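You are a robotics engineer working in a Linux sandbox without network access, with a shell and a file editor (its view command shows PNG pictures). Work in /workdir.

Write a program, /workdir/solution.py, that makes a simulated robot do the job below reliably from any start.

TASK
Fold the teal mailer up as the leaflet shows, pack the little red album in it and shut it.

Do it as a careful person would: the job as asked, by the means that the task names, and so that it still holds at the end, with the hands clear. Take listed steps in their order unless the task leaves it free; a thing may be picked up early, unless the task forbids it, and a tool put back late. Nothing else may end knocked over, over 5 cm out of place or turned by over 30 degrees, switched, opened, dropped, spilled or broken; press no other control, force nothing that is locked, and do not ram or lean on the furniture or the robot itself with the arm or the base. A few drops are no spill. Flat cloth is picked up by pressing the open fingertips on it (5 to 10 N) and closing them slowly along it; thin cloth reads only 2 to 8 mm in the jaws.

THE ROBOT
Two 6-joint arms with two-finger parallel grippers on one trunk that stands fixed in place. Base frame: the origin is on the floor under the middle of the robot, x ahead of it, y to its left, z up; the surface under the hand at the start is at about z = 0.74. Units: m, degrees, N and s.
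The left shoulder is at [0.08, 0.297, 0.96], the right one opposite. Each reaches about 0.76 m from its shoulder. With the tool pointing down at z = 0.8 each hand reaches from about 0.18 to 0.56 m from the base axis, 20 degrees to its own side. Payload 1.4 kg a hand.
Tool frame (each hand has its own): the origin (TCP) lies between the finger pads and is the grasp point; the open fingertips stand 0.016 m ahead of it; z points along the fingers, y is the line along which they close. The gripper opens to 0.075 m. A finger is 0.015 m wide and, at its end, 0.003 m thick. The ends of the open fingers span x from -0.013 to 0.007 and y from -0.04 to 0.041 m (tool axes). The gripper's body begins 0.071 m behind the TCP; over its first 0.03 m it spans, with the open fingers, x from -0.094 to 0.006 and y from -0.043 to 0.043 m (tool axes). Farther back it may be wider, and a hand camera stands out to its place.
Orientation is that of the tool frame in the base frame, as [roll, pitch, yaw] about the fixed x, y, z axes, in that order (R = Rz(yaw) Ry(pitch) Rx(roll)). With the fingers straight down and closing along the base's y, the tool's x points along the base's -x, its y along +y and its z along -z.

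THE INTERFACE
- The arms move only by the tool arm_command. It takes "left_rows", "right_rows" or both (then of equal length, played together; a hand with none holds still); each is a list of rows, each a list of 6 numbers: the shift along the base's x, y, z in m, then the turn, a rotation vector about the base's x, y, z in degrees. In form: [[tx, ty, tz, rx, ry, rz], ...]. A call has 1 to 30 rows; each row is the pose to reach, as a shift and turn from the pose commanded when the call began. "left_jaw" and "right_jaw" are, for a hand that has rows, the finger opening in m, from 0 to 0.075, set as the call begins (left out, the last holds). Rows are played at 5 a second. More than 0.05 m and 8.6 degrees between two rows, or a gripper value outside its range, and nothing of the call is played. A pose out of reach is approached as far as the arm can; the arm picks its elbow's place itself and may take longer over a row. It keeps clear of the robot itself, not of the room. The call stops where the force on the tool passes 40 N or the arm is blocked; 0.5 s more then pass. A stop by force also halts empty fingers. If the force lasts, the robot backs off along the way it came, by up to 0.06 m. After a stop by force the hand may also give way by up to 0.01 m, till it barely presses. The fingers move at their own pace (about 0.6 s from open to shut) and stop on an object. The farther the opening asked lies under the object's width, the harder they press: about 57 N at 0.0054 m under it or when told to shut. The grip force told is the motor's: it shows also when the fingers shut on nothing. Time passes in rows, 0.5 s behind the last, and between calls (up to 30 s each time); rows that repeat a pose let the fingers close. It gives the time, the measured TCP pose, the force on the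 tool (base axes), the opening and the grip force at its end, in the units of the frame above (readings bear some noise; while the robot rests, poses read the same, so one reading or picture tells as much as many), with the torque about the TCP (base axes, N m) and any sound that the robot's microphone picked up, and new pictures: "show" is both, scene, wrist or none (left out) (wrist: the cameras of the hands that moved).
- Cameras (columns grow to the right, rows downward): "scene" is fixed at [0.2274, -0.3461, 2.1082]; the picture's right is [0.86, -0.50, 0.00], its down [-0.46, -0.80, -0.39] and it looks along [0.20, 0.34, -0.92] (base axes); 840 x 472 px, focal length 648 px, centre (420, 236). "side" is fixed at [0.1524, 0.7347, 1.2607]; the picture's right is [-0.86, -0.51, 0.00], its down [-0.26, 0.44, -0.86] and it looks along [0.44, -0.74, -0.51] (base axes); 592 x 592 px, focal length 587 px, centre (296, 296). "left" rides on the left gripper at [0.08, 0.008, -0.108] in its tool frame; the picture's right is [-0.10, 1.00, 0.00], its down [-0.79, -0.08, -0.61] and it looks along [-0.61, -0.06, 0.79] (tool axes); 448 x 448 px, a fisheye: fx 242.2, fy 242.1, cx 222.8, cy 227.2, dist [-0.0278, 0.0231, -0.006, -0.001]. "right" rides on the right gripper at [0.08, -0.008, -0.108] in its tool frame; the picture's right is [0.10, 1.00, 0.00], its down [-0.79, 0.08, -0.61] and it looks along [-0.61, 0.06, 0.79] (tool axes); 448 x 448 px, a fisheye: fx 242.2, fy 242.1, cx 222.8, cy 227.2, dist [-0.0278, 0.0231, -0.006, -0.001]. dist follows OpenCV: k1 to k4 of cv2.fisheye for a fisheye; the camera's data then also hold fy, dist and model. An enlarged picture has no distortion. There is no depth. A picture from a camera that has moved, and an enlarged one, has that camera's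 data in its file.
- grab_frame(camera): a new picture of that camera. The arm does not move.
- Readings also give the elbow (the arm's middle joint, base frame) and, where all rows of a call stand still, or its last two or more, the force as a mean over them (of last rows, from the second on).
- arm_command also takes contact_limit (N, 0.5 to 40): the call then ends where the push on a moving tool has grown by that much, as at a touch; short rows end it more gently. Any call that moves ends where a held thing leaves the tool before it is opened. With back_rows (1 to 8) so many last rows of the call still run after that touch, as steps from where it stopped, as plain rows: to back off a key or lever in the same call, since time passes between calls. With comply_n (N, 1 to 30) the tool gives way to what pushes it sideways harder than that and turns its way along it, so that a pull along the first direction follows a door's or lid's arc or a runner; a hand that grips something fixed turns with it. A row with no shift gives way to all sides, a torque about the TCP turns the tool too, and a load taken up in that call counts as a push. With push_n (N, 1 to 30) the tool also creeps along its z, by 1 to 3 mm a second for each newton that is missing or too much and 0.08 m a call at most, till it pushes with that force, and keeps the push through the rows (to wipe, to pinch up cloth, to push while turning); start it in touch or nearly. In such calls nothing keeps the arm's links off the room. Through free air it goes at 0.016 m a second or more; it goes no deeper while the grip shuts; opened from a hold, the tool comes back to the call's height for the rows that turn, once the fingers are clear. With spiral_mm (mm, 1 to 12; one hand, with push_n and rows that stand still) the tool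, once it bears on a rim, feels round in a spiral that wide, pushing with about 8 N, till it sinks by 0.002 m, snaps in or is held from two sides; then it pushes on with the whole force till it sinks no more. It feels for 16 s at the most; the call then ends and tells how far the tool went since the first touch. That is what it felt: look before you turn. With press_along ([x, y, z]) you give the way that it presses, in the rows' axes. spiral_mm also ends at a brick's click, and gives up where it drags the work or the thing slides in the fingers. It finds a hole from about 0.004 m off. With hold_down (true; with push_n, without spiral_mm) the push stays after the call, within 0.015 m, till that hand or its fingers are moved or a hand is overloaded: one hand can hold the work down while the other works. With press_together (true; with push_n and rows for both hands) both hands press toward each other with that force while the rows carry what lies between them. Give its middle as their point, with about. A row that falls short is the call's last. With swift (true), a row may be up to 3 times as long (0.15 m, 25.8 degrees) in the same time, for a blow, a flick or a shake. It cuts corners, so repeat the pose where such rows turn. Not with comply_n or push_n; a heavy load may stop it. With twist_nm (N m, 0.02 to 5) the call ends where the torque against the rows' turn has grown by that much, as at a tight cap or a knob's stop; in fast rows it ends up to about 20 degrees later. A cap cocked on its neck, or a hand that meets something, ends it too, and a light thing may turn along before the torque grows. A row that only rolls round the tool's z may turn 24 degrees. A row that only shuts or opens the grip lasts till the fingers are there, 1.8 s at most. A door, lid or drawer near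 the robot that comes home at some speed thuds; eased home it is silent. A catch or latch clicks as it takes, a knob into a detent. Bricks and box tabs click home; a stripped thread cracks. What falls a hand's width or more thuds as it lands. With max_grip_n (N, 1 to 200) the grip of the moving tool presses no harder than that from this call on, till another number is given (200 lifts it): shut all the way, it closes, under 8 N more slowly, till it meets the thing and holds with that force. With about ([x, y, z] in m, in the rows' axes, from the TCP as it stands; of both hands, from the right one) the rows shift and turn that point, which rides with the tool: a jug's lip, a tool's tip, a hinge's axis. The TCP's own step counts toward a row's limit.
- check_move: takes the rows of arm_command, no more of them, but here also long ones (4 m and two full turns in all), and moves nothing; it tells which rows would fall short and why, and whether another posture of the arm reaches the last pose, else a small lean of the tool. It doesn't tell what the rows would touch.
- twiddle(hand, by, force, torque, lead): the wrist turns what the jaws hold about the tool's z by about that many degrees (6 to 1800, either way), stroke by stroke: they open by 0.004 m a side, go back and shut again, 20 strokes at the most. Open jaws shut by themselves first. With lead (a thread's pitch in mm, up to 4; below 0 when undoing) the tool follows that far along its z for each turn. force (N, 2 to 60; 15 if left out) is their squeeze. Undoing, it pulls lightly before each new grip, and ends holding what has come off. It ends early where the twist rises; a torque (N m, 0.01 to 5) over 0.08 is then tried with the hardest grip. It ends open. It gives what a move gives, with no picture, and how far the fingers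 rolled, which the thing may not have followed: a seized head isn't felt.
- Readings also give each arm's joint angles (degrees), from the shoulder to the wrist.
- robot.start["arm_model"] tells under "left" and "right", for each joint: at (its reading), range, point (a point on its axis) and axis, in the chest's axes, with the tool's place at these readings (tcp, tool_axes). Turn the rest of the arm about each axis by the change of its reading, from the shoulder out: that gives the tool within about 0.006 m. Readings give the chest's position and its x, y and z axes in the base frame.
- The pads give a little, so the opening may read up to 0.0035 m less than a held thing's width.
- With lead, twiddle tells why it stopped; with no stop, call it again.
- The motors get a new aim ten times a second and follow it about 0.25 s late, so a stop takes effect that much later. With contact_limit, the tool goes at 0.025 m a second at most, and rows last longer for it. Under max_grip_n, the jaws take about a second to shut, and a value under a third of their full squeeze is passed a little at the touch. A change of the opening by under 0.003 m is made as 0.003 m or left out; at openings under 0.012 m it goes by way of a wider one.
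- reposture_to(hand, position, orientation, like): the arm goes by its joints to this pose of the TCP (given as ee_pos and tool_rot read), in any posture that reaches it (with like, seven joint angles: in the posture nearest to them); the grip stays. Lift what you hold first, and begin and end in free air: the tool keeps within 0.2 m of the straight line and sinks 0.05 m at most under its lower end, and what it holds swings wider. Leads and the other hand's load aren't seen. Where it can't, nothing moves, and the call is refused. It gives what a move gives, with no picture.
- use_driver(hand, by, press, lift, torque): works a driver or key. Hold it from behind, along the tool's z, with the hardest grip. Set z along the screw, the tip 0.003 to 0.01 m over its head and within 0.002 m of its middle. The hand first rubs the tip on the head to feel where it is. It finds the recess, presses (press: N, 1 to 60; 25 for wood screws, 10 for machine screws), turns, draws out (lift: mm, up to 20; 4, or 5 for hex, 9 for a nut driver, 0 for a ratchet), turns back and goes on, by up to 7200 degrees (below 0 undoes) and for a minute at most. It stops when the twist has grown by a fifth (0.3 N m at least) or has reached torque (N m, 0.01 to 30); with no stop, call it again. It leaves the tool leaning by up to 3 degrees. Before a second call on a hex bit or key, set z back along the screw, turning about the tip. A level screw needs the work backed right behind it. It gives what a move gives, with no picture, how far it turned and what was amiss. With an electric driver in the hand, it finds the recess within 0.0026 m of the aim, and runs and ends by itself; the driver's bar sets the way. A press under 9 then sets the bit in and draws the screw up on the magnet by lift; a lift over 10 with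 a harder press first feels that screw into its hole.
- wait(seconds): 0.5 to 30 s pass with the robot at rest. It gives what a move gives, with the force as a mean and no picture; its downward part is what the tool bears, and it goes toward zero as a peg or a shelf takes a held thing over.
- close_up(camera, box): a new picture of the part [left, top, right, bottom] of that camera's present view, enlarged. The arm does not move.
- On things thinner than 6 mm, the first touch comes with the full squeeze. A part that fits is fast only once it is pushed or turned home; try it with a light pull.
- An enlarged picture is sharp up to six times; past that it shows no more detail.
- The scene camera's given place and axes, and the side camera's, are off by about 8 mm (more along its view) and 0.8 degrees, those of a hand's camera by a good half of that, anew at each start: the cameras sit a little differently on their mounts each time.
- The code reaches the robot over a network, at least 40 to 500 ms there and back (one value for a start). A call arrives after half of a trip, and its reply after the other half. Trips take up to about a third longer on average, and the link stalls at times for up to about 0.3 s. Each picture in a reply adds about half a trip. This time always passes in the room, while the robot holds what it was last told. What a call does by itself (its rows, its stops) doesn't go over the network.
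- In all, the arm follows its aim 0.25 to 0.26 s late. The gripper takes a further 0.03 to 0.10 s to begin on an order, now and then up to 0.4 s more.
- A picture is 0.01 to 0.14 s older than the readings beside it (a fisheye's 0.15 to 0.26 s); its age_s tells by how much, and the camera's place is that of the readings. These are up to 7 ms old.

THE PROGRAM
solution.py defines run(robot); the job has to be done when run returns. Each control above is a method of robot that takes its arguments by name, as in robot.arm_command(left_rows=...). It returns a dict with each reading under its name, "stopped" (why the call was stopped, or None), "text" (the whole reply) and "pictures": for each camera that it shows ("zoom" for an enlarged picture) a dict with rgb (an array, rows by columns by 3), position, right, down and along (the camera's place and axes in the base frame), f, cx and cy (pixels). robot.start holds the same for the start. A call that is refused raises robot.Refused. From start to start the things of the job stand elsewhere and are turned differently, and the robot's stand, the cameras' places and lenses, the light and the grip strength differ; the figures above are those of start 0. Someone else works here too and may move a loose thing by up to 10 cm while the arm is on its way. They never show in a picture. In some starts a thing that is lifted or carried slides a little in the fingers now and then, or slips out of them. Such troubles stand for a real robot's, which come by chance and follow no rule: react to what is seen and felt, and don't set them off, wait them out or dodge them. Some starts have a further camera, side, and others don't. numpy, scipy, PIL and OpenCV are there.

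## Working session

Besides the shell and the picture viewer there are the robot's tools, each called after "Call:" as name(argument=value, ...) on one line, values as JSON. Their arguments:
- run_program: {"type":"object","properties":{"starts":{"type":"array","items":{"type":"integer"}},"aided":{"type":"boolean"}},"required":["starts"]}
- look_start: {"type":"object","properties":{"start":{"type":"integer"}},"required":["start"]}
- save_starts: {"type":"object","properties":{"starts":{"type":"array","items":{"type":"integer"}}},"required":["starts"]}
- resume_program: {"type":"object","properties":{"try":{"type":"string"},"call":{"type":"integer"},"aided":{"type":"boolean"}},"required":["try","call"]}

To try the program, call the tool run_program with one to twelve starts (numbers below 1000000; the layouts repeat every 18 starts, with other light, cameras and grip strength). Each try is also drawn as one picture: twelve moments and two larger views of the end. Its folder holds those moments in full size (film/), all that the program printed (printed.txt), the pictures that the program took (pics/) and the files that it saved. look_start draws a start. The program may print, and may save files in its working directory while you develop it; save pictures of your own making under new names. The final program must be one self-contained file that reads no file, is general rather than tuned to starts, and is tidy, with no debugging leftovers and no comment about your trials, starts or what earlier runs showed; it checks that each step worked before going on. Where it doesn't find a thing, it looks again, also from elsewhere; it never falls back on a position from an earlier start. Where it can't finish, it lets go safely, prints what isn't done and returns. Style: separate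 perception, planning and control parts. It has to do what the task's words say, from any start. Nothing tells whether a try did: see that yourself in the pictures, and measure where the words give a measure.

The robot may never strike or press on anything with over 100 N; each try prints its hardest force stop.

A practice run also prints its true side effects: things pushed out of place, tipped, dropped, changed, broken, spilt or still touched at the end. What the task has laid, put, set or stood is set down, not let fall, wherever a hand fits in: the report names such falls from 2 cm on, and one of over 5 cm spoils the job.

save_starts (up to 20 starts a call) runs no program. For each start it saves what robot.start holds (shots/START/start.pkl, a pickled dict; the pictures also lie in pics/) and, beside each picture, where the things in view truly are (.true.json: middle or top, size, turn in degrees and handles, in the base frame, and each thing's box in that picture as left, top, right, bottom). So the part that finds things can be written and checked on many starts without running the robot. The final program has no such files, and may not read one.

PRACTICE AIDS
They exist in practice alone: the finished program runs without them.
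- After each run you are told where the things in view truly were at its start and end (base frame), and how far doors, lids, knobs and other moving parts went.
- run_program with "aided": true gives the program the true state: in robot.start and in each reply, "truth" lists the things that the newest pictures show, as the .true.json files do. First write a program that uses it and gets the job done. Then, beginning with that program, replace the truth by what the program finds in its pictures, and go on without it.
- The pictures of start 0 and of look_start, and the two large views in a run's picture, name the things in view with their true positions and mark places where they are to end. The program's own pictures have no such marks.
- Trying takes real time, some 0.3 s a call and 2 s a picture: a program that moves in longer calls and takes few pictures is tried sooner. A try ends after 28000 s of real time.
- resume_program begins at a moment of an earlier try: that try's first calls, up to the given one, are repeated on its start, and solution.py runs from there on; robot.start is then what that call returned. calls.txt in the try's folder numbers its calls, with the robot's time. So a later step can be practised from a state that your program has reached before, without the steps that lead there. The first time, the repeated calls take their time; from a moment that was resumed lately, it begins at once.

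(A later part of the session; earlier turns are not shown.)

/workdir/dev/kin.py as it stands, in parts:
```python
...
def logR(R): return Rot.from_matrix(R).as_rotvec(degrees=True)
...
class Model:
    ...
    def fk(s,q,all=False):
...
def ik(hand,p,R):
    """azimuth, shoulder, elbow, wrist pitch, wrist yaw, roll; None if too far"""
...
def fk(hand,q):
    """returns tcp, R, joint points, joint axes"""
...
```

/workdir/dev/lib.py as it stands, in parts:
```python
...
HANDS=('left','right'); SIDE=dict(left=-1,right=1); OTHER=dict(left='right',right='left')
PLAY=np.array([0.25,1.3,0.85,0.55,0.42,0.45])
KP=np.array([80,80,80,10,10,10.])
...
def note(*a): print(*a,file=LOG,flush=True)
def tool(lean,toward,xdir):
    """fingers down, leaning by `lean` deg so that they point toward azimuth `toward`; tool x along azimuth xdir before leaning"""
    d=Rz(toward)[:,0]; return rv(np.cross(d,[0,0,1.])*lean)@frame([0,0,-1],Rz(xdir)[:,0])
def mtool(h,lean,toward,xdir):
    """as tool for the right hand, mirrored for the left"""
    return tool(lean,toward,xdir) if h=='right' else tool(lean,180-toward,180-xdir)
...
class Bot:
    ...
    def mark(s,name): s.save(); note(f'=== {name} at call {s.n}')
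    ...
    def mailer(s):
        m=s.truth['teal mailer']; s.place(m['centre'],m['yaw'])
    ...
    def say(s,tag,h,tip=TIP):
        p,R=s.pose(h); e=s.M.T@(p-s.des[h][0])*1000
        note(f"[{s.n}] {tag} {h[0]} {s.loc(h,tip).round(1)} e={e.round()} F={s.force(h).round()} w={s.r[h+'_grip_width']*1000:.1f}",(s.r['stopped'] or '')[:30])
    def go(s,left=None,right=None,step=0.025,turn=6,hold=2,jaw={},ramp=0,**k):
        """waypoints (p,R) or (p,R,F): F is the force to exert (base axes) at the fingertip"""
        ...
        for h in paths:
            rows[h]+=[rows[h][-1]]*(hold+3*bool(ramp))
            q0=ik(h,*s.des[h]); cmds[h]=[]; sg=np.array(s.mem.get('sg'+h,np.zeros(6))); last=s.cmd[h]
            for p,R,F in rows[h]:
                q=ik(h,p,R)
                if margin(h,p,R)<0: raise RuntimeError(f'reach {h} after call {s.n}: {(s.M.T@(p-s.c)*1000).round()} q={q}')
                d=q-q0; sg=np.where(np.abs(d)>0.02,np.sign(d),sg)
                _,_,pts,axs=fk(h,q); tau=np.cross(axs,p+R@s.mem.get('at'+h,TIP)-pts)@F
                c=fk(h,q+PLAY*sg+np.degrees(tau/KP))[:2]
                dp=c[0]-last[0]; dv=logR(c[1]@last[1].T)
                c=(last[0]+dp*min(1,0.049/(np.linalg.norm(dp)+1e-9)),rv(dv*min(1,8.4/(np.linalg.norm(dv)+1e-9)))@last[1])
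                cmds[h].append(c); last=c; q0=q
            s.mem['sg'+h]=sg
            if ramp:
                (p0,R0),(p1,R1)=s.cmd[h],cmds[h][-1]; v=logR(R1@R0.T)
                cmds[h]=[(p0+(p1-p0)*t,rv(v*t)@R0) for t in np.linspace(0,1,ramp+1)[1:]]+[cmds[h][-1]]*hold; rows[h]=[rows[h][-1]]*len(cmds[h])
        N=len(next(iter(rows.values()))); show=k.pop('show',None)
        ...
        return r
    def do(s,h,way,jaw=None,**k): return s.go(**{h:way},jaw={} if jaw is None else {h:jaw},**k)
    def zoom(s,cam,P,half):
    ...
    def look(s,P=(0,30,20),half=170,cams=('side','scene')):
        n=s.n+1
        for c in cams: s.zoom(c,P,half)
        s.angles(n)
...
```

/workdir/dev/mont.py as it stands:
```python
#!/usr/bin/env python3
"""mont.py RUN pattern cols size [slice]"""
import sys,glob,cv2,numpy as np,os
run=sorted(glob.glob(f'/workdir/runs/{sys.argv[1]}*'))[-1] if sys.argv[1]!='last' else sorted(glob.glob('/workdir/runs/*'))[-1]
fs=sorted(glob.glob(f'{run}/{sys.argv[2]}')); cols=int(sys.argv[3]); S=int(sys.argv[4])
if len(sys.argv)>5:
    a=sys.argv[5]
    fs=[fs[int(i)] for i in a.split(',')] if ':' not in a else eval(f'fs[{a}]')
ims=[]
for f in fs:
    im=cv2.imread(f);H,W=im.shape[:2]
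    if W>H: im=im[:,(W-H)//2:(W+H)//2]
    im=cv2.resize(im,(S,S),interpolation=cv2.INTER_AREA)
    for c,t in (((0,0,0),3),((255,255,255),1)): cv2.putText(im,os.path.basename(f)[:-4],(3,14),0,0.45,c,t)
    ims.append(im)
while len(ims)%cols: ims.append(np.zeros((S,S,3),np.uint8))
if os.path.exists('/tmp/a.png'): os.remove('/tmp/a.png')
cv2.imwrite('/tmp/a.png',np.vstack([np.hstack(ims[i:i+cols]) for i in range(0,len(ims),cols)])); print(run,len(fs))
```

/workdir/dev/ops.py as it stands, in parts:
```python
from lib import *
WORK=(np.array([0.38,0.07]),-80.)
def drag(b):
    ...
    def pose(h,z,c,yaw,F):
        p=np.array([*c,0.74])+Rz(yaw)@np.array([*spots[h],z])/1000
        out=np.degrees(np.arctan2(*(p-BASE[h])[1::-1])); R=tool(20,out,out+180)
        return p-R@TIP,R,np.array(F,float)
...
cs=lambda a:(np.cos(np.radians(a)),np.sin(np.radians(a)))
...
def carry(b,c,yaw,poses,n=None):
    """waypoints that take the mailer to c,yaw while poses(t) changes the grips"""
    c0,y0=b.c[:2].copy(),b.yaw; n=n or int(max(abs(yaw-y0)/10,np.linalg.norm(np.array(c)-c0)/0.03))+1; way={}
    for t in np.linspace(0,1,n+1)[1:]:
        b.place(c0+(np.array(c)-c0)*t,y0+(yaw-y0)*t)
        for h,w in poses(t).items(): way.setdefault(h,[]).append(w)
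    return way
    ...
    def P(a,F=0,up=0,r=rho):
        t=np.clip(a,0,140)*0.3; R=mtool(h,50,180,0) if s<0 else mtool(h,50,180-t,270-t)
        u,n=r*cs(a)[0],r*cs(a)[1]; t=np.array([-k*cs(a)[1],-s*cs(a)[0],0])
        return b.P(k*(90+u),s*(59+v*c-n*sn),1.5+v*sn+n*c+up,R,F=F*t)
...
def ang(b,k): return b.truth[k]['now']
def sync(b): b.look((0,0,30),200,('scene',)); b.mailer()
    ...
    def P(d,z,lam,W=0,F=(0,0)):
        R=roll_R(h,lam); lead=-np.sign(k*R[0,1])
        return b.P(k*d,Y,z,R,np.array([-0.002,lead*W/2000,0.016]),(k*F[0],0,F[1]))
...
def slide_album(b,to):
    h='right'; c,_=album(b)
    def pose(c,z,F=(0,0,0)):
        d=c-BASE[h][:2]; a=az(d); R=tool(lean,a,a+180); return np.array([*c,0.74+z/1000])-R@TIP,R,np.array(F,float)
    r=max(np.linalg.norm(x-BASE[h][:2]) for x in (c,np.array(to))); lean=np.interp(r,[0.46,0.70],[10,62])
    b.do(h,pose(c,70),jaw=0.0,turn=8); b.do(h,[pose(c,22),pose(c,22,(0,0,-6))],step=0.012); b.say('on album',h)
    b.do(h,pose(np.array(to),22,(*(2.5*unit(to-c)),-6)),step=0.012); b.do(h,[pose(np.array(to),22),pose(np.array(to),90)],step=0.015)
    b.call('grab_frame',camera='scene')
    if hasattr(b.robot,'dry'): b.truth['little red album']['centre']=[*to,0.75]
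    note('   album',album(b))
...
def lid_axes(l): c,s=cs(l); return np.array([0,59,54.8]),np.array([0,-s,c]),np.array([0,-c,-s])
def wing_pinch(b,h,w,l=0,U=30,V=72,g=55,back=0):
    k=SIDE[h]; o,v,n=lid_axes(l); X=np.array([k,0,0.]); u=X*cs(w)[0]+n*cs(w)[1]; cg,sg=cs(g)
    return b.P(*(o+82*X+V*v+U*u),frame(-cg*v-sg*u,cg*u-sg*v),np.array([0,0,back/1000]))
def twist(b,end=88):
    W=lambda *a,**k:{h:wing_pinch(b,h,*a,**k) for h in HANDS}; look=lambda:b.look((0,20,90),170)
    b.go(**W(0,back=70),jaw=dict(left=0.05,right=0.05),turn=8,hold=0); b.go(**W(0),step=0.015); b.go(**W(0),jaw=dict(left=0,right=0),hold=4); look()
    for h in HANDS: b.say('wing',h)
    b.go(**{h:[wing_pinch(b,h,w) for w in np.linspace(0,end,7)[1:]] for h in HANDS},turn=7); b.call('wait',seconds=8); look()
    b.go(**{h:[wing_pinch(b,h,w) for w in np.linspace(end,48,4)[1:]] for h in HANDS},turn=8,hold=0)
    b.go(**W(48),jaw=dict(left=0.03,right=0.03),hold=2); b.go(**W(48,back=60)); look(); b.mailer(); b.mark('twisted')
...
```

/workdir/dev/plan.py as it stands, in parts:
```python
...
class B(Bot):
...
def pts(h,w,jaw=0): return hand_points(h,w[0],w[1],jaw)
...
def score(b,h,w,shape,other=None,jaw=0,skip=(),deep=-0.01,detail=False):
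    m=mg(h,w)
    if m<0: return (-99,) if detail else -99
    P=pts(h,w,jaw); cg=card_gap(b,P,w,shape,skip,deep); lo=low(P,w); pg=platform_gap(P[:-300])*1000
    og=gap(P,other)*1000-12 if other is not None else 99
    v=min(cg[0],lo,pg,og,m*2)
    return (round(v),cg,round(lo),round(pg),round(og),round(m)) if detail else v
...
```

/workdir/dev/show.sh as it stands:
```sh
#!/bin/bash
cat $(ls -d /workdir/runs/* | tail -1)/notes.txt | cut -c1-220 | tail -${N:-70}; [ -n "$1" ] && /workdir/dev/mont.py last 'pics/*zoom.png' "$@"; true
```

View /tmp/a.png

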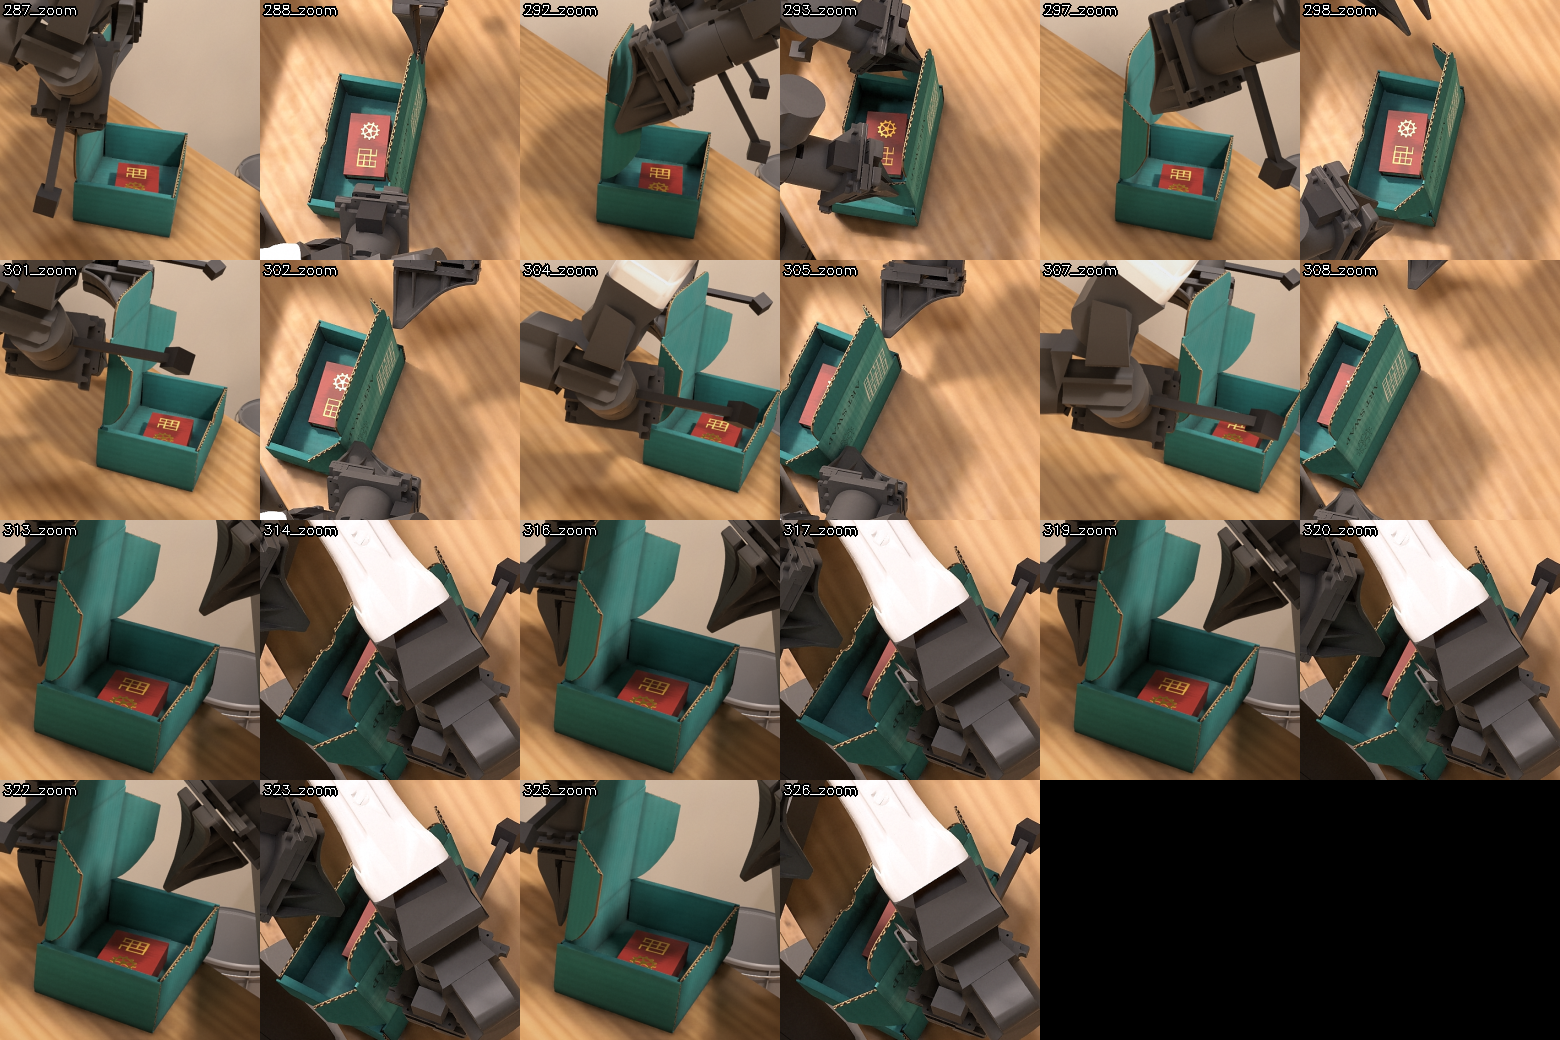

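```bash
cd /workdir; cat > /tmp/t.py <<'E'
import sys; sys.path.insert(0,'/workdir/dev')
from plan import *
shape=dict(bw=90,fw=90,lbe=90,lfe=90,low=90,lwt=90,liw=90,rfe=90,rbe=90,row=90,rwt=90,riw=90)
for c,yaw in (((0.376,0.046),-85),((0.43,0.02),-90),((0.47,0.0),-90)):
  b=B(c,yaw); print(c,yaw)
  for g in (40,45,50):
   for w,l in ((0,0),(92,0),(92,35),(92,42)):
    W={h:wing_pinch(b,h,w,l,U=28,V=82,g=g) for h in HANDS}; P={h:pts(h,W[h],0.003) for h in HANDS}; sh=dict(shape,l=l,llw=w,rlw=w)
    print('  ',g,w,l,[score(b,h,W[h],sh,P[OTHER[h]],0.003,skip=('llw','rlw'),detail=True)[1:] for h in HANDS])
E
python3 /tmp/t.py
```

```text
(0.376, 0.046) -85
   40 0 0 [((14, 'l'), 146, 245, 88, 48), ((14, 'l'), 146, 273, 88, 44)]
   40 92 0 [((10, 'tf'), 146, 107, 2, 51), ((10, 'tf'), 146, 121, 2, 63)]
   40 92 35 [((10, 'tf'), 37, 36, 26, 16), ((10, 'tf'), 37, 38, 26, 30)]
   40 92 42 [(), ((10, 'tf'), 13, 0, 45, 8)]
   45 0 0 [((16, 'l'), 138, 244, 88, 45), ((16, 'l'), 138, 273, 88, 45)]
   45 92 0 [((16, 'l'), 138, 102, 2, 46), ((16, 'l'), 138, 117, 2, 60)]
   45 92 35 [((16, 'l'), 26, 13, 39, 9), ((16, 'l'), 26, 15, 39, 16)]
   45 92 42 [(), ()]
   50 0 0 [((19, 'l'), 126, 243, 88, 39), ((19, 'l'), 126, 273, 88, 40)]
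   50 92 0 [((19, 'l'), 126, 101, 3, 42), ((19, 'l'), 126, 116, 3, 57)]
   50 92 35 [(), ((19, 'l'), 17, 0, 56, 1)]
   50 92 42 [(), ()]
(0.43, 0.02) -90
   40 0 0 [((14, 'l'), 146, 313, 88, 37), ((14, 'l'), 146, 313, 88, 40)]
   40 92 0 [((10, 'tf'), 146, 168, 11, 66), ((10, 'tf'), 146, 168, 11, 64)]
   40 92 35 [((10, 'tf'), 37, 58, 38, 24), ((10, 'tf'), 37, 62, 38, 31)]
   40 92 42 [((10, 'tf'), 13, 24, 55, 2), ((10, 'tf'), 13, 29, 55, 10)]
   45 0 0 [((16, 'l'), 138, 312, 88, 39), ((16, 'l'), 138, 312, 88, 43)]
   45 92 0 [((16, 'l'), 138, 164, 12, 61), ((16, 'l'), 138, 164, 12, 61)]
   45 92 35 [((16, 'l'), 26, 38, 49, 11), ((16, 'l'), 26, 44, 49, 18)]
   45 92 42 [(), ()]
   50 0 0 [((19, 'l'), 126, 312, 88, 39), ((19, 'l'), 126, 312, 88, 40)]
   50 92 0 [((19, 'l'), 126, 163, 13, 56), ((19, 'l'), 126, 163, 13, 58)]
   50 92 35 [(), ((19, 'l'), 17, 30, 59, 4)]
   50 92 42 [(), ()]
(0.47, 0.0) -90
   40 0 0 [((14, 'l'), 146, 352, 88, 30), ((14, 'l'), 146, 352, 88, 30)]
   40 92 0 [((10, 'tf'), 146, 208, 16, 66), ((10, 'tf'), 146, 208, 16, 66)]
   40 92 35 [((10, 'tf'), 37, 89, 44, 29), ((10, 'tf'), 37, 89, 44, 29)]
   40 92 42 [((10, 'tf'), 13, 60, 59, 9), ((10, 'tf'), 13, 60, 59, 9)]
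   45 0 0 [((16, 'l'), 138, 352, 88, 33), ((16, 'l'), 138, 352, 88, 33)]
   45 92 0 [((16, 'l'), 138, 204, 17, 65), ((16, 'l'), 138, 204, 17, 65)]
   45 92 35 [((16, 'l'), 26, 73, 54, 17), ((16, 'l'), 26, 73, 54, 17)]
   45 92 42 [(), ()]
   50 0 0 [((19, 'l'), 126, 352, 88, 36), ((19, 'l'), 126, 352, 88, 36)]
   50 92 0 [((19, 'l'), 126, 203, 18, 62), ((19, 'l'), 126, 203, 18, 62)]
   50 92 35 [((19, 'l'), 17, 61, 59, 5), ((19, 'l'), 17, 61, 59, 5)]
   50 92 42 [(), ()]
```

```bash
cd /workdir; python3 - <<'E'
s=open('dev/ops.py').read()
i=s.index("def twist(b")
s=s[:i].replace("U=30,V=72,g=55,back=0","U=28,V=80,g=42,back=0")+'''def twist(b,end=38):
    W=lambda *a,**k:{h:wing_pinch(b,h,*a,**k) for h in HANDS}; look=lambda:b.look((0,20,90),170)
    b.go(**W(0,back=70),jaw=dict(left=0.05,right=0.05),turn=8,hold=0); b.go(**W(0),step=0.015); b.go(**W(0),jaw=dict(left=0,right=0),hold=4)
    for h in HANDS: b.say('wing',h)
    b.go(**carry(b,(0.45,0.0),-90,lambda t:W(0)),step=0.012); look(); b.mark('carried')
    b.go(**{h:[wing_pinch(b,h,w,l) for w,l in ((20,0),(40,3),(60,7),(80,11),(96,15))] for h in HANDS},turn=7); look()
    b.go(**{h:[wing_pinch(b,h,96,l) for l in (23,31,end)] for h in HANDS},turn=4); look()
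    b.go(**W(96,end),jaw=dict(left=0.012,right=0.012),hold=2); b.go(**W(94,end,back=60),step=0.015); look(); b.mailer(); b.mark('wings in')
def rim(b,h,F=12):
    R=mtool(h,62,180,270); k=SIDE[h]
    b.do(h,[b.P(k*150,-40,120,R),b.P(k*89,-25,75,R)],jaw=0.0,turn=8,hold=0); b.do(h,[b.P(k*89,-25,58,R),b.P(k*89,-25,58,R,F=(0,0,-F))],step=0.01); b.say('rim',h)
def tuck_push(b,t,l,s,F=0,x=0):
    o,v,n=lid_axes(l); d=v*cs(t)[0]+n*cs(t)[1]; m=-v*cs(t)[1]+n*cs(t)[0]
    return b.P(*(o+114.4*v+s*d-4*m+[x,0,0]),tool(np.interp(t+l,[50,170],[15,50]),120,-60),F=F*m)
def tuck_in(b,l0,l=56):
    h='right'; look=lambda:b.look((0,-20,70),130)
    p,R,_=tuck_push(b,-40,l0,40); b.do(h,[b.P(140,-30,210,b.M.T@R),(p,R)],turn=8,hold=0,jaw=0.0)
    b.do(h,[tuck_push(b,0,a,34,1) for a in np.linspace(l0,l,3)],step=0.008); look(); b.mailer()
    b.do(h,[tuck_push(b,t,l,34,1+t/60) for t in (15,30,45)],step=0.008); look()
    b.do(h,[tuck_push(b,t,l,33,1+t/60) for t in (60,80)],step=0.008); look()
    b.do(h,[tuck_push(b,t,l,31,3) for t in (100,118)],step=0.008); look(); b.mark('tuck folded')
    b.do(h,[tuck_push(b,115,a,28,3) for a in np.linspace(l,77,4)[1:]],step=0.008); b.say('tuck',h); look()
    b.do(h,b.P(0,-95,85,tool(45,120,-60))); look(); b.mark('tuck in')
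'''
open('dev/ops.py','w').write(s)
E
cat > solution.py <<'E'
import sys; sys.path.insert(0,'/workdir/dev')
from ops import *
def run(robot):
    b=Bot(robot,('050_start14',230)); b.mailer()
    b.shape=dict(bw=90,fw=89,lbe=90,lfe=90,low=90,lwt=90,liw=90,rfe=90,rbe=90,row=90,rwt=90,riw=90)
    twist(b)
    l=38 if hasattr(robot,'dry') else ang(b,'lid'); b.shape.update(llw=90,rlw=90,l=l)
    if l<28: return
    rim(b,'left'); sync(b); b.mark('rim'); tuck_in(b,l)
E
dev/dry.py 14; sed -i "s/| tail -\${N:-70}/| sed -E \"\${F:-s\/^\/\/}\" | tail -\${N:-70}/" dev/show.sh; cat dev/show.sh
```

```text
call 233: {'l:llw': 6, 'r:rlw': 6}
call 234: {'r:tf': 2, 'r:rlw': 1, 'l:llw': 6}
call 237: hands 13 {'l:llw': 6, 'r:rlw': 6}
call 254: {'r:tf': 5}
call 257: {'r:tf': 6}
call 260: {'r:tf': 1}
call 263: {'r:tf': 1}
dry ok 268 calls
#!/bin/bash
cat $(ls -d /workdir/runs/* | tail -1)/notes.txt | cut -c1-220 | sed -E "${F:-s/^//}" | tail -${N:-70}; [ -n "$1" ] && /workdir/dev/mont.py last 'pics/*zoom.png' "$@"; true
```

Call:
resume_program(try="050_start14", call=230, aided=true)

```text
start 14: the program ran to its end; ended at 620 s after 38 calls; force stops 1, the hardest at 51 N; side effects: swap box left dust is still touched; picture: runs/052_start14/film.png
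truly, at the start (base frame, m): teal mailer middle [0.43, 0.047, 0.741], turned -79.0 degrees; little red album middle [0.632, -0.148, 0.751], turned -163.0 degrees; teal mailer inside top [0.434, 0.048, 0.743], turned -79.0 degrees; teal mailer left front ear middle [0.326, 0.145, 0.741], turned to -0.0 degrees (shut 90.0, open 0.0); teal mailer front wall middle [0.347, 0.031, 0.741], turned to 0.0 degrees (shut 90.0, open 0.0); teal mailer left outer wall middle [0.408, 0.165, 0.741], turned to -0.0 degrees (shut 90.0, open 0.0); teal mailer left wall top middle [0.402, 0.194, 0.741], turned to 0.0 degrees (shut 90.0, open 0.0); teal mailer left inner wall middle [0.397, 0.223, 0.741], turned to 0.0 degrees (shut 90.0, open 0.0); teal mailer right front ear middle [0.369, -0.083, 0.741], turned to -0.0 degrees (shut 90.0, open 0.0); teal mailer left back ear middle [0.491, 0.177, 0.741], turned to 0.0 degrees (shut 90.0, open 0.0); teal mailer back wall middle [0.515, 0.063, 0.741], turned to -0.0 degrees (shut 90.0, open 0.0); teal mailer right outer wall middle [0.453, -0.071, 0.741], turned to -0.0 degrees (shut 90.0, open 0.0); teal mailer right wall top middle [0.458, -0.1, 0.741], turned to 0.0 degrees (shut 90.0, open 0.0); teal mailer right back ear middle [0.535, -0.051, 0.741], turned to 0.0 degrees (shut 90.0, open 0.0); teal mailer right inner wall middle [0.464, -0.129, 0.741], turned to 0.0 degrees (shut 90.0, open 0.0); teal mailer left lid wing middle [0.579, 0.178, 0.741], turned to 0.0 degrees (shut 90.0, open 0.0)
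truly, at the end (base frame, m): teal mailer middle [0.305, -0.059, 0.8], turned -65.0 degrees; little red album middle [0.306, -0.027, 0.771], turned 24.0 degrees; teal mailer inside top [0.307, -0.059, 0.796], turned -65.0 degrees; teal mailer left lid wing middle [0.364, 0.077, 0.764], turned to 28.2 degrees (shut 90.0, open 0.0); teal mailer left wall top middle [0.316, 0.045, 0.802], turned to 90.3 degrees (shut 90.0, open 0.0); teal mailer front wall middle [0.328, -0.049, 0.86], turned to 90.7 degrees (shut 90.0, open 0.0); teal mailer left outer wall middle [0.291, 0.037, 0.801], turned to 89.5 degrees (shut 90.0, open 0.0); teal mailer left inner wall middle [0.294, 0.031, 0.801], turned to 89.0 degrees (shut 90.0, open 0.0); teal mailer right front ear middle [0.365, -0.131, 0.834], turned to 89.5 degrees (shut 90.0, open 0.0); teal mailer right inner wall middle [0.366, -0.126, 0.801], turned to 93.1 degrees (shut 90.0, open 0.0); teal mailer right outer wall middle [0.369, -0.133, 0.801], turned to 89.5 degrees (shut 90.0, open 0.0); teal mailer lid middle [0.406, -0.013, 0.755], turned to 12.0 degrees (shut 90.0, open 0.0); teal mailer back wall middle [0.331, -0.047, 0.742], turned to 89.4 degrees (shut 90.0, open 0.0); teal mailer right back ear middle [0.367, -0.13, 0.768], turned to 89.5 degrees (shut 90.0, open 0.0); teal mailer tuck flap middle [0.477, 0.019, 0.773], turned to 0.5 degrees (shut 90.0, open 0.0); teal mailer right wall top middle [0.391, -0.119, 0.802], turned to 86.1 degrees (shut 90.0, open 0.0)
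truly, parts that move: teal mailer left front ear turns from 90 (shut) to 0 (open) degrees: -0 at the start, -0 to -0 on the way, -0 at the end; teal mailer front wall turns from 90 (shut) to 0 (open) degrees: 0 at the start, 0 to 91.4 on the way, 90.7 at the end; teal mailer left outer wall turns from 90 (shut) to 0 (open) degrees: -0 at the start, -0 to 89.5 on the way, 89.5 at the end; teal mailer left wall top turns from 90 (shut) to 0 (open) degrees: 0 at the start, 0 to 90.9 on the way, 90.3 at the end; teal mailer left inner wall turns from 90 (shut) to 0 (open) degrees: 0 at the start, 0 to 89 on the way, 89 at the end; teal mailer right front ear turns from 90 (shut) to 0 (open) degrees: -0 at the start, -0 to 89.5 on the way, 89.5 at the end; teal mailer left back ear turns from 90 (shut) to 0 (open) degrees: 0 at the start, 0 to 0 on the way, 0 at the end; teal mailer back wall turns from 90 (shut) to 0 (open) degrees: -0 at the start, -0 to 91.4 on the way, 89.4 at the end
```

```bash
cd /workdir; F='s/ (l|r)(be|fe|iw|ow|wt)=[0-9]+//g' dev/show.sh 7 224 1:
```

```text
[233] wing l [-90.3  69.9 129.8] e=[ 7. 11.  5.] F=[-1. -1.  1.] w=2.3 
[233] wing r [ 99.   52.6 121.9] e=[ 1. -6. -3.] F=[ 1. -0.  4.] w=2.3 
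       bw=90 fw=89 llw=9 rlw=-6 [-7.  7.  3.] -6 1
=== carried at call 236
       bw=91 fw=89 llw=102 l=14 rlw=88 [-4. -1.  2.] -5 0
       bw=91 fw=89 llw=102 l=37 rlw=88 [-0. -2.  3.] -6 1
       bw=91 fw=89 llw=88 l=13 rlw=75 [ -2. -63.   1.] -7 0
=== wings in at call 246
[248] rim l [-94.6 -24.3  33.6] e=[ -5.   0. -23.] F=[-1.  1.  5.] w=2.1 
       bw=89 fw=91 llw=28 l=13 rlw=48 [ 69. -72.  60.] 32 89
=== rim at call 249
       bw=89 fw=91 llw=27 l=13 rlw=48 [ 0.  0. 60.] 0 89
       bw=89 fw=91 llw=27 l=13 rlw=48 [ 0.  0. 60.] 0 89
       bw=89 fw=91 llw=27 l=13 rlw=48 [ 0.  0. 60.] 0 89
   ! 260 ["stopped in row 6 (right hand): the force on the tool passed its limit at 51 N (the readings are from after the stop) (hand on the robot's body); the commanded pose is now the measured one"]
       bw=89 fw=91 llw=28 l=13 rlw=48 [ 0. -1. 60.] 0 89
=== tuck folded at call 262
   ! 263 ["stopped in row 1 (right hand): the arm was blocked (hand on the robot's body); the commanded pose is now the measured one"]
[263] tuck r [ 10.5 -54.7  87.9] e=[0. 0. 0.] F=[ 1. -0.  3.] w=0.0 stopped in row 1 (right hand):
       bw=89 fw=91 llw=28 l=12 rlw=48 [ 0. -1. 60.] 0 89
   ! 266 ["right hand out of reach, approached as far as the arm can: row 1 (row 1: the arm would meet the robot's body; short by 0.022 m and 2.0 degrees)"]
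       bw=89 fw=91 llw=28 l=12 rlw=48 [ 0. -2. 60.] 0 88
=== tuck in at call 268
/workdir/runs/052_start14 21
```

View /tmp/a.png

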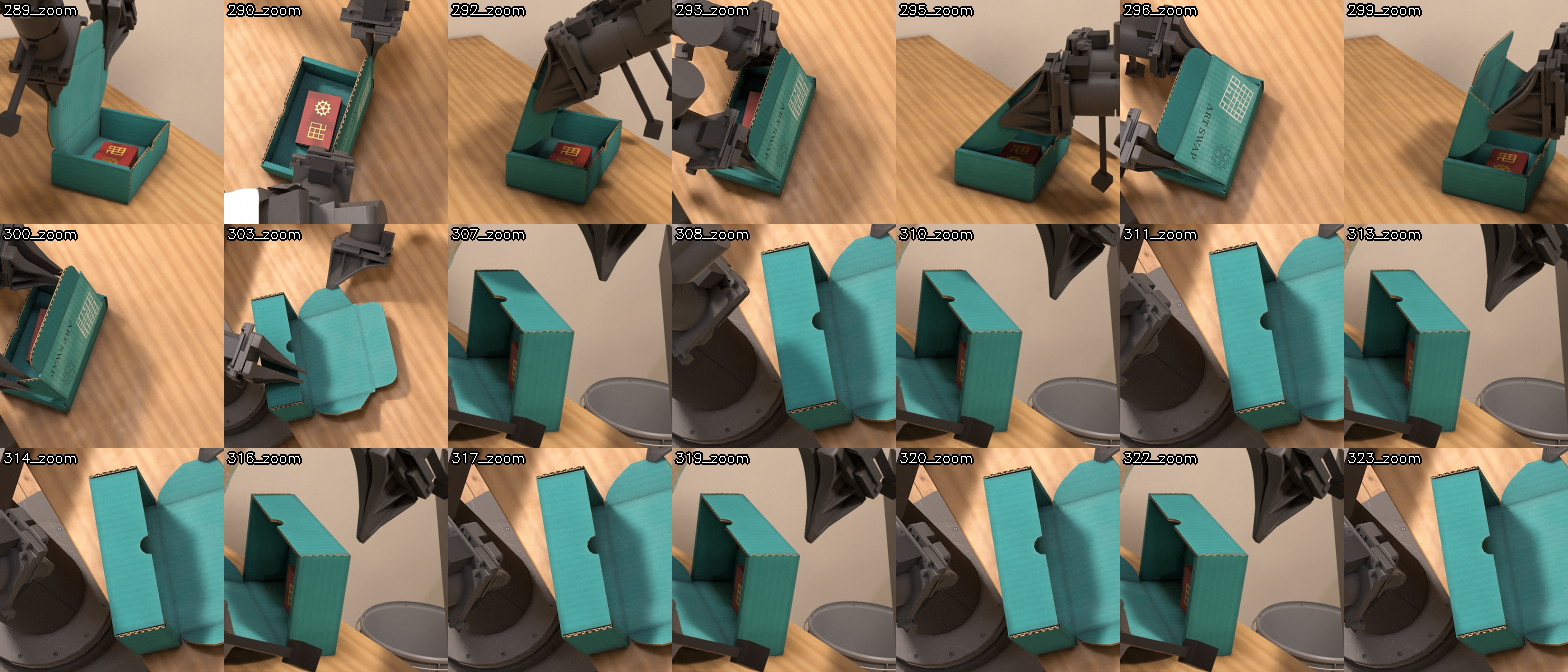

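```bash
cd /workdir; python3 - <<'E'
s=open('dev/lib.py').read()
s=s.replace("c=fk(h,q+PLAY*sg+np.degrees(tau/KP))[:2]","c=fk(h,q+PLAY*sg+np.degrees(tau/KP)+s.mem.get('bias'+h,0))[:2]")
s=s.replace("    def do(s,h,way","""    def settle(s,*hs,n=2,tol=0.0025):
        for i in range(n):
            todo=[h for h in hs if np.linalg.norm(s.pose(h)[0]-s.des[h][0])>tol or np.linalg.norm(logR(s.pose(h)[1]@s.des[h][1].T))>1.5]
            note('    settle',*[(h[0],(s.M.T@(s.pose(h)[0]-s.des[h][0])*1000).round(1),(ik(h,*s.pose(h))-ik(h,*s.des[h])).round(1),s.mem['sg'+h].astype(int)) for h in hs])
            if not todo: return
            for h in todo:
                e=ik(h,*s.pose(h))-ik(h,*s.des[h]); big=np.abs(e)>0.15
                s.mem['sg'+h]=np.where(big,-np.sign(e),s.mem['sg'+h]); s.mem['bias'+h]=np.clip(s.mem.get('bias'+h,0)-0.8*e*big,-2,2)
            s.go(**{h:s.des[h] for h in todo})
        note('    settled',*[(h[0],(s.M.T@(s.pose(h)[0]-s.des[h][0])*1000).round(1),(ik(h,*s.pose(h))-ik(h,*s.des[h])).round(1)) for h in hs])
    def do(s,h,way""")
open('dev/lib.py','w').write(s)
s=open('dev/ops.py').read()
s=s.replace("hasattr(b.robot,'dry')","DRY(b)").replace("WORK=(np","DRY=lambda b:type(b.robot).__name__=='Fake'\nWORK=(np",1)
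s=s.replace("b.go(**W(0),step=0.015); b.go","b.go(**W(0),step=0.015); b.settle(*HANDS); b.go")
s=s.replace("b.go(**W(96,end),jaw=dict(left=0.012,right=0.012),hold=2); b.go(**W(94,end,back=60),step=0.015)","b.mark('swung'); b.go(**W(93,end),jaw=dict(left=0.036,right=0.036),hold=3); look(); b.go(**W(90,end,back=60),step=0.015)")
open('dev/ops.py','w').write(s)
E
sed -i "s/hasattr(robot,'dry')/DRY(b)/" solution.py; dev/dry.py 14
```

```text
call 233: {'l:llw': 6, 'r:rlw': 6}
call 234: {'r:tf': 2, 'r:rlw': 1, 'l:llw': 6}
call 237: hands 13 {'l:llw': 6, 'r:rlw': 6}
call 256: {'r:tf': 5}
call 259: {'r:tf': 6}
call 262: {'r:tf': 1}
call 265: {'r:tf': 1}
dry ok 270 calls
```

Call:
resume_program(try="050_start14", call=230, aided=true)

```text
start 14: the program ran to its end; ended at 599 s after 20 calls; force stops 0; side effects: none; picture: runs/053_start14/film.png
truly, at the start (base frame, m): teal mailer middle [0.43, 0.047, 0.741], turned -79.0 degrees; little red album middle [0.632, -0.148, 0.751], turned -163.0 degrees; teal mailer inside top [0.434, 0.048, 0.743], turned -79.0 degrees; teal mailer left front ear middle [0.326, 0.145, 0.741], turned to -0.0 degrees (shut 90.0, open 0.0); teal mailer front wall middle [0.347, 0.031, 0.741], turned to 0.0 degrees (shut 90.0, open 0.0); teal mailer left outer wall middle [0.408, 0.165, 0.741], turned to -0.0 degrees (shut 90.0, open 0.0); teal mailer left wall top middle [0.402, 0.194, 0.741], turned to 0.0 degrees (shut 90.0, open 0.0); teal mailer left inner wall middle [0.397, 0.223, 0.741], turned to 0.0 degrees (shut 90.0, open 0.0); teal mailer right front ear middle [0.369, -0.083, 0.741], turned to -0.0 degrees (shut 90.0, open 0.0); teal mailer left back ear middle [0.491, 0.177, 0.741], turned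 to 0.0 degrees (shut 90.0, open 0.0); teal mailer back wall middle [0.515, 0.063, 0.741], turned to -0.0 degrees (shut 90.0, open 0.0); teal mailer right outer wall middle [0.453, -0.071, 0.741], turned to -0.0 degrees (shut 90.0, open 0.0); teal mailer right wall top middle [0.458, -0.1, 0.741], turned to 0.0 degrees (shut 90.0, open 0.0); teal mailer right back ear middle [0.535, -0.051, 0.741], turned to 0.0 degrees (shut 90.0, open 0.0); teal mailer right inner wall middle [0.464, -0.129, 0.741], turned to 0.0 degrees (shut 90.0, open 0.0); teal mailer left lid wing middle [0.579, 0.178, 0.741], turned to 0.0 degrees (shut 90.0, open 0.0)
truly, at the end (base frame, m): teal mailer middle [0.448, -0.002, 0.741], turned -93.0 degrees; little red album middle [0.436, 0.008, 0.754], turned 3.0 degrees; teal mailer inside top [0.452, -0.002, 0.743], turned -93.0 degrees; teal mailer right wall top middle [0.443, -0.092, 0.795], turned to 86.0 degrees (shut 90.0, open 0.0); teal mailer right lid wing middle [0.469, -0.098, 0.846], turned to 50.6 degrees (shut 90.0, open 0.0); teal mailer right front ear middle [0.41, -0.09, 0.767], turned to 89.5 degrees (shut 90.0, open 0.0); teal mailer left lid wing middle [0.479, 0.089, 0.846], turned to 54.8 degrees (shut 90.0, open 0.0); teal mailer left wall top middle [0.453, 0.088, 0.794], turned to 90.9 degrees (shut 90.0, open 0.0); teal mailer right inner wall middle [0.443, -0.088, 0.769], turned to 93.2 degrees (shut 90.0, open 0.0); teal mailer right outer wall middle [0.443, -0.095, 0.768], turned to 89.5 degrees (shut 90.0, open 0.0); teal mailer front wall middle [0.389, 0.001, 0.768], turned to 89.4 degrees (shut 90.0, open 0.0); teal mailer left inner wall middle [0.453, 0.084, 0.768], turned to 88.4 degrees (shut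 90.0, open 0.0); teal mailer left outer wall middle [0.453, 0.091, 0.768], turned to 89.5 degrees (shut 90.0, open 0.0); teal mailer tuck flap middle [0.465, -0.003, 0.926], turned to 0.5 degrees (shut 90.0, open 0.0); teal mailer lid middle [0.489, -0.004, 0.849], turned to 15.8 degrees (shut 90.0, open 0.0); teal mailer back wall middle [0.506, -0.005, 0.768], turned to 91.4 degrees (shut 90.0, open 0.0)
truly, parts that move: teal mailer left front ear turns from 90 (shut) to 0 (open) degrees: -0 at the start, -0 to -0 on the way, -0 at the end; teal mailer front wall turns from 90 (shut) to 0 (open) degrees: 0 at the start, 0 to 89.4 on the way, 89.4 at the end; teal mailer left outer wall turns from 90 (shut) to 0 (open) degrees: -0 at the start, -0 to 89.5 on the way, 89.5 at the end; teal mailer left wall top turns from 90 (shut) to 0 (open) degrees: 0 at the start, 0 to 90.9 on the way, 90.9 at the end; teal mailer left inner wall turns from 90 (shut) to 0 (open) degrees: 0 at the start, 0 to 88.4 on the way, 88.4 at the end; teal mailer right front ear turns from 90 (shut) to 0 (open) degrees: -0 at the start, -0 to 89.5 on the way, 89.5 at the end; teal mailer left back ear turns from 90 (shut) to 0 (open) degrees: 0 at the start, 0 to 0 on the way, 0 at the end; teal mailer back wall turns from 90 (shut) to 0 (open) degrees: -0 at the start, -0 to 91.4 on the way, 91.4 at the end
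```

```bash
cd /workdir; F='s/ (l|r)(be|fe|iw|ow|wt)=[0-9]+//g;s/array//g' dev/show.sh 7 224 3:
```

```text
    settle ('l', ([7. , 7.1, 5.4]), ([ 0.6,  2.7, -4.3,  3. , -3.3, -0.4]), ([-1,  1,  1, -1,  1, -1])) ('r', ([ 0.9, -2.8, -2.1]), ([-0.2, -0. ,  0.6,  0. ,  0.5, -0.3]), ([ 1,  1,  1, -1, 
    settle ('l', ([ 3.7,  8.3, 10.3]), ([ 0.3,  0.3, -2.4,  1. , -1.3, -0.4]), ([-1, -1,  1, -1,  1,  1])) ('r', ([-0.2,  3.1,  1.5]), ([-0.1,  0.2, -0.6, -0. , -0. ,  0.1]), ([ 1,  1, -1, -
    settled ('l', ([ 4.7,  8.3, 10.8]), ([ 0.2,  0.3, -2.5,  1.2, -1.3, -0.1])) ('r', ([ 0.8,  0.9, -0.3]), ([-0.1,  0.1, -0.1, -0. , -0. , -0.1]))
[235] wing l [-92.6  68.6 134.9] e=[ 5.  9. 10.] F=[-1.  2. -0.] w=2.1 
[235] wing r [ 99.1  58.4 124.6] e=[ 1. -1.  0.] F=[-0.  4.  0.] w=2.1 
       bw=90 fw=89 llw=6 l=2 rlw=-5 [-5.  8.  2.] -5 1
=== carried at call 238
       bw=91 fw=89 llw=98 l=14 rlw=93 [1. 2. 4.] -2 2
       bw=91 fw=89 llw=98 l=35 rlw=91 [ 1. -0.  5.] -4 3
=== swung at call 244
       bw=91 fw=89 llw=55 l=16 rlw=51 [ 2. -2.  1.] -3 0
       bw=91 fw=89 llw=55 l=16 rlw=51 [ 2. -2.  1.] -3 0
=== wings in at call 250
/workdir/runs/053_start14 8
```

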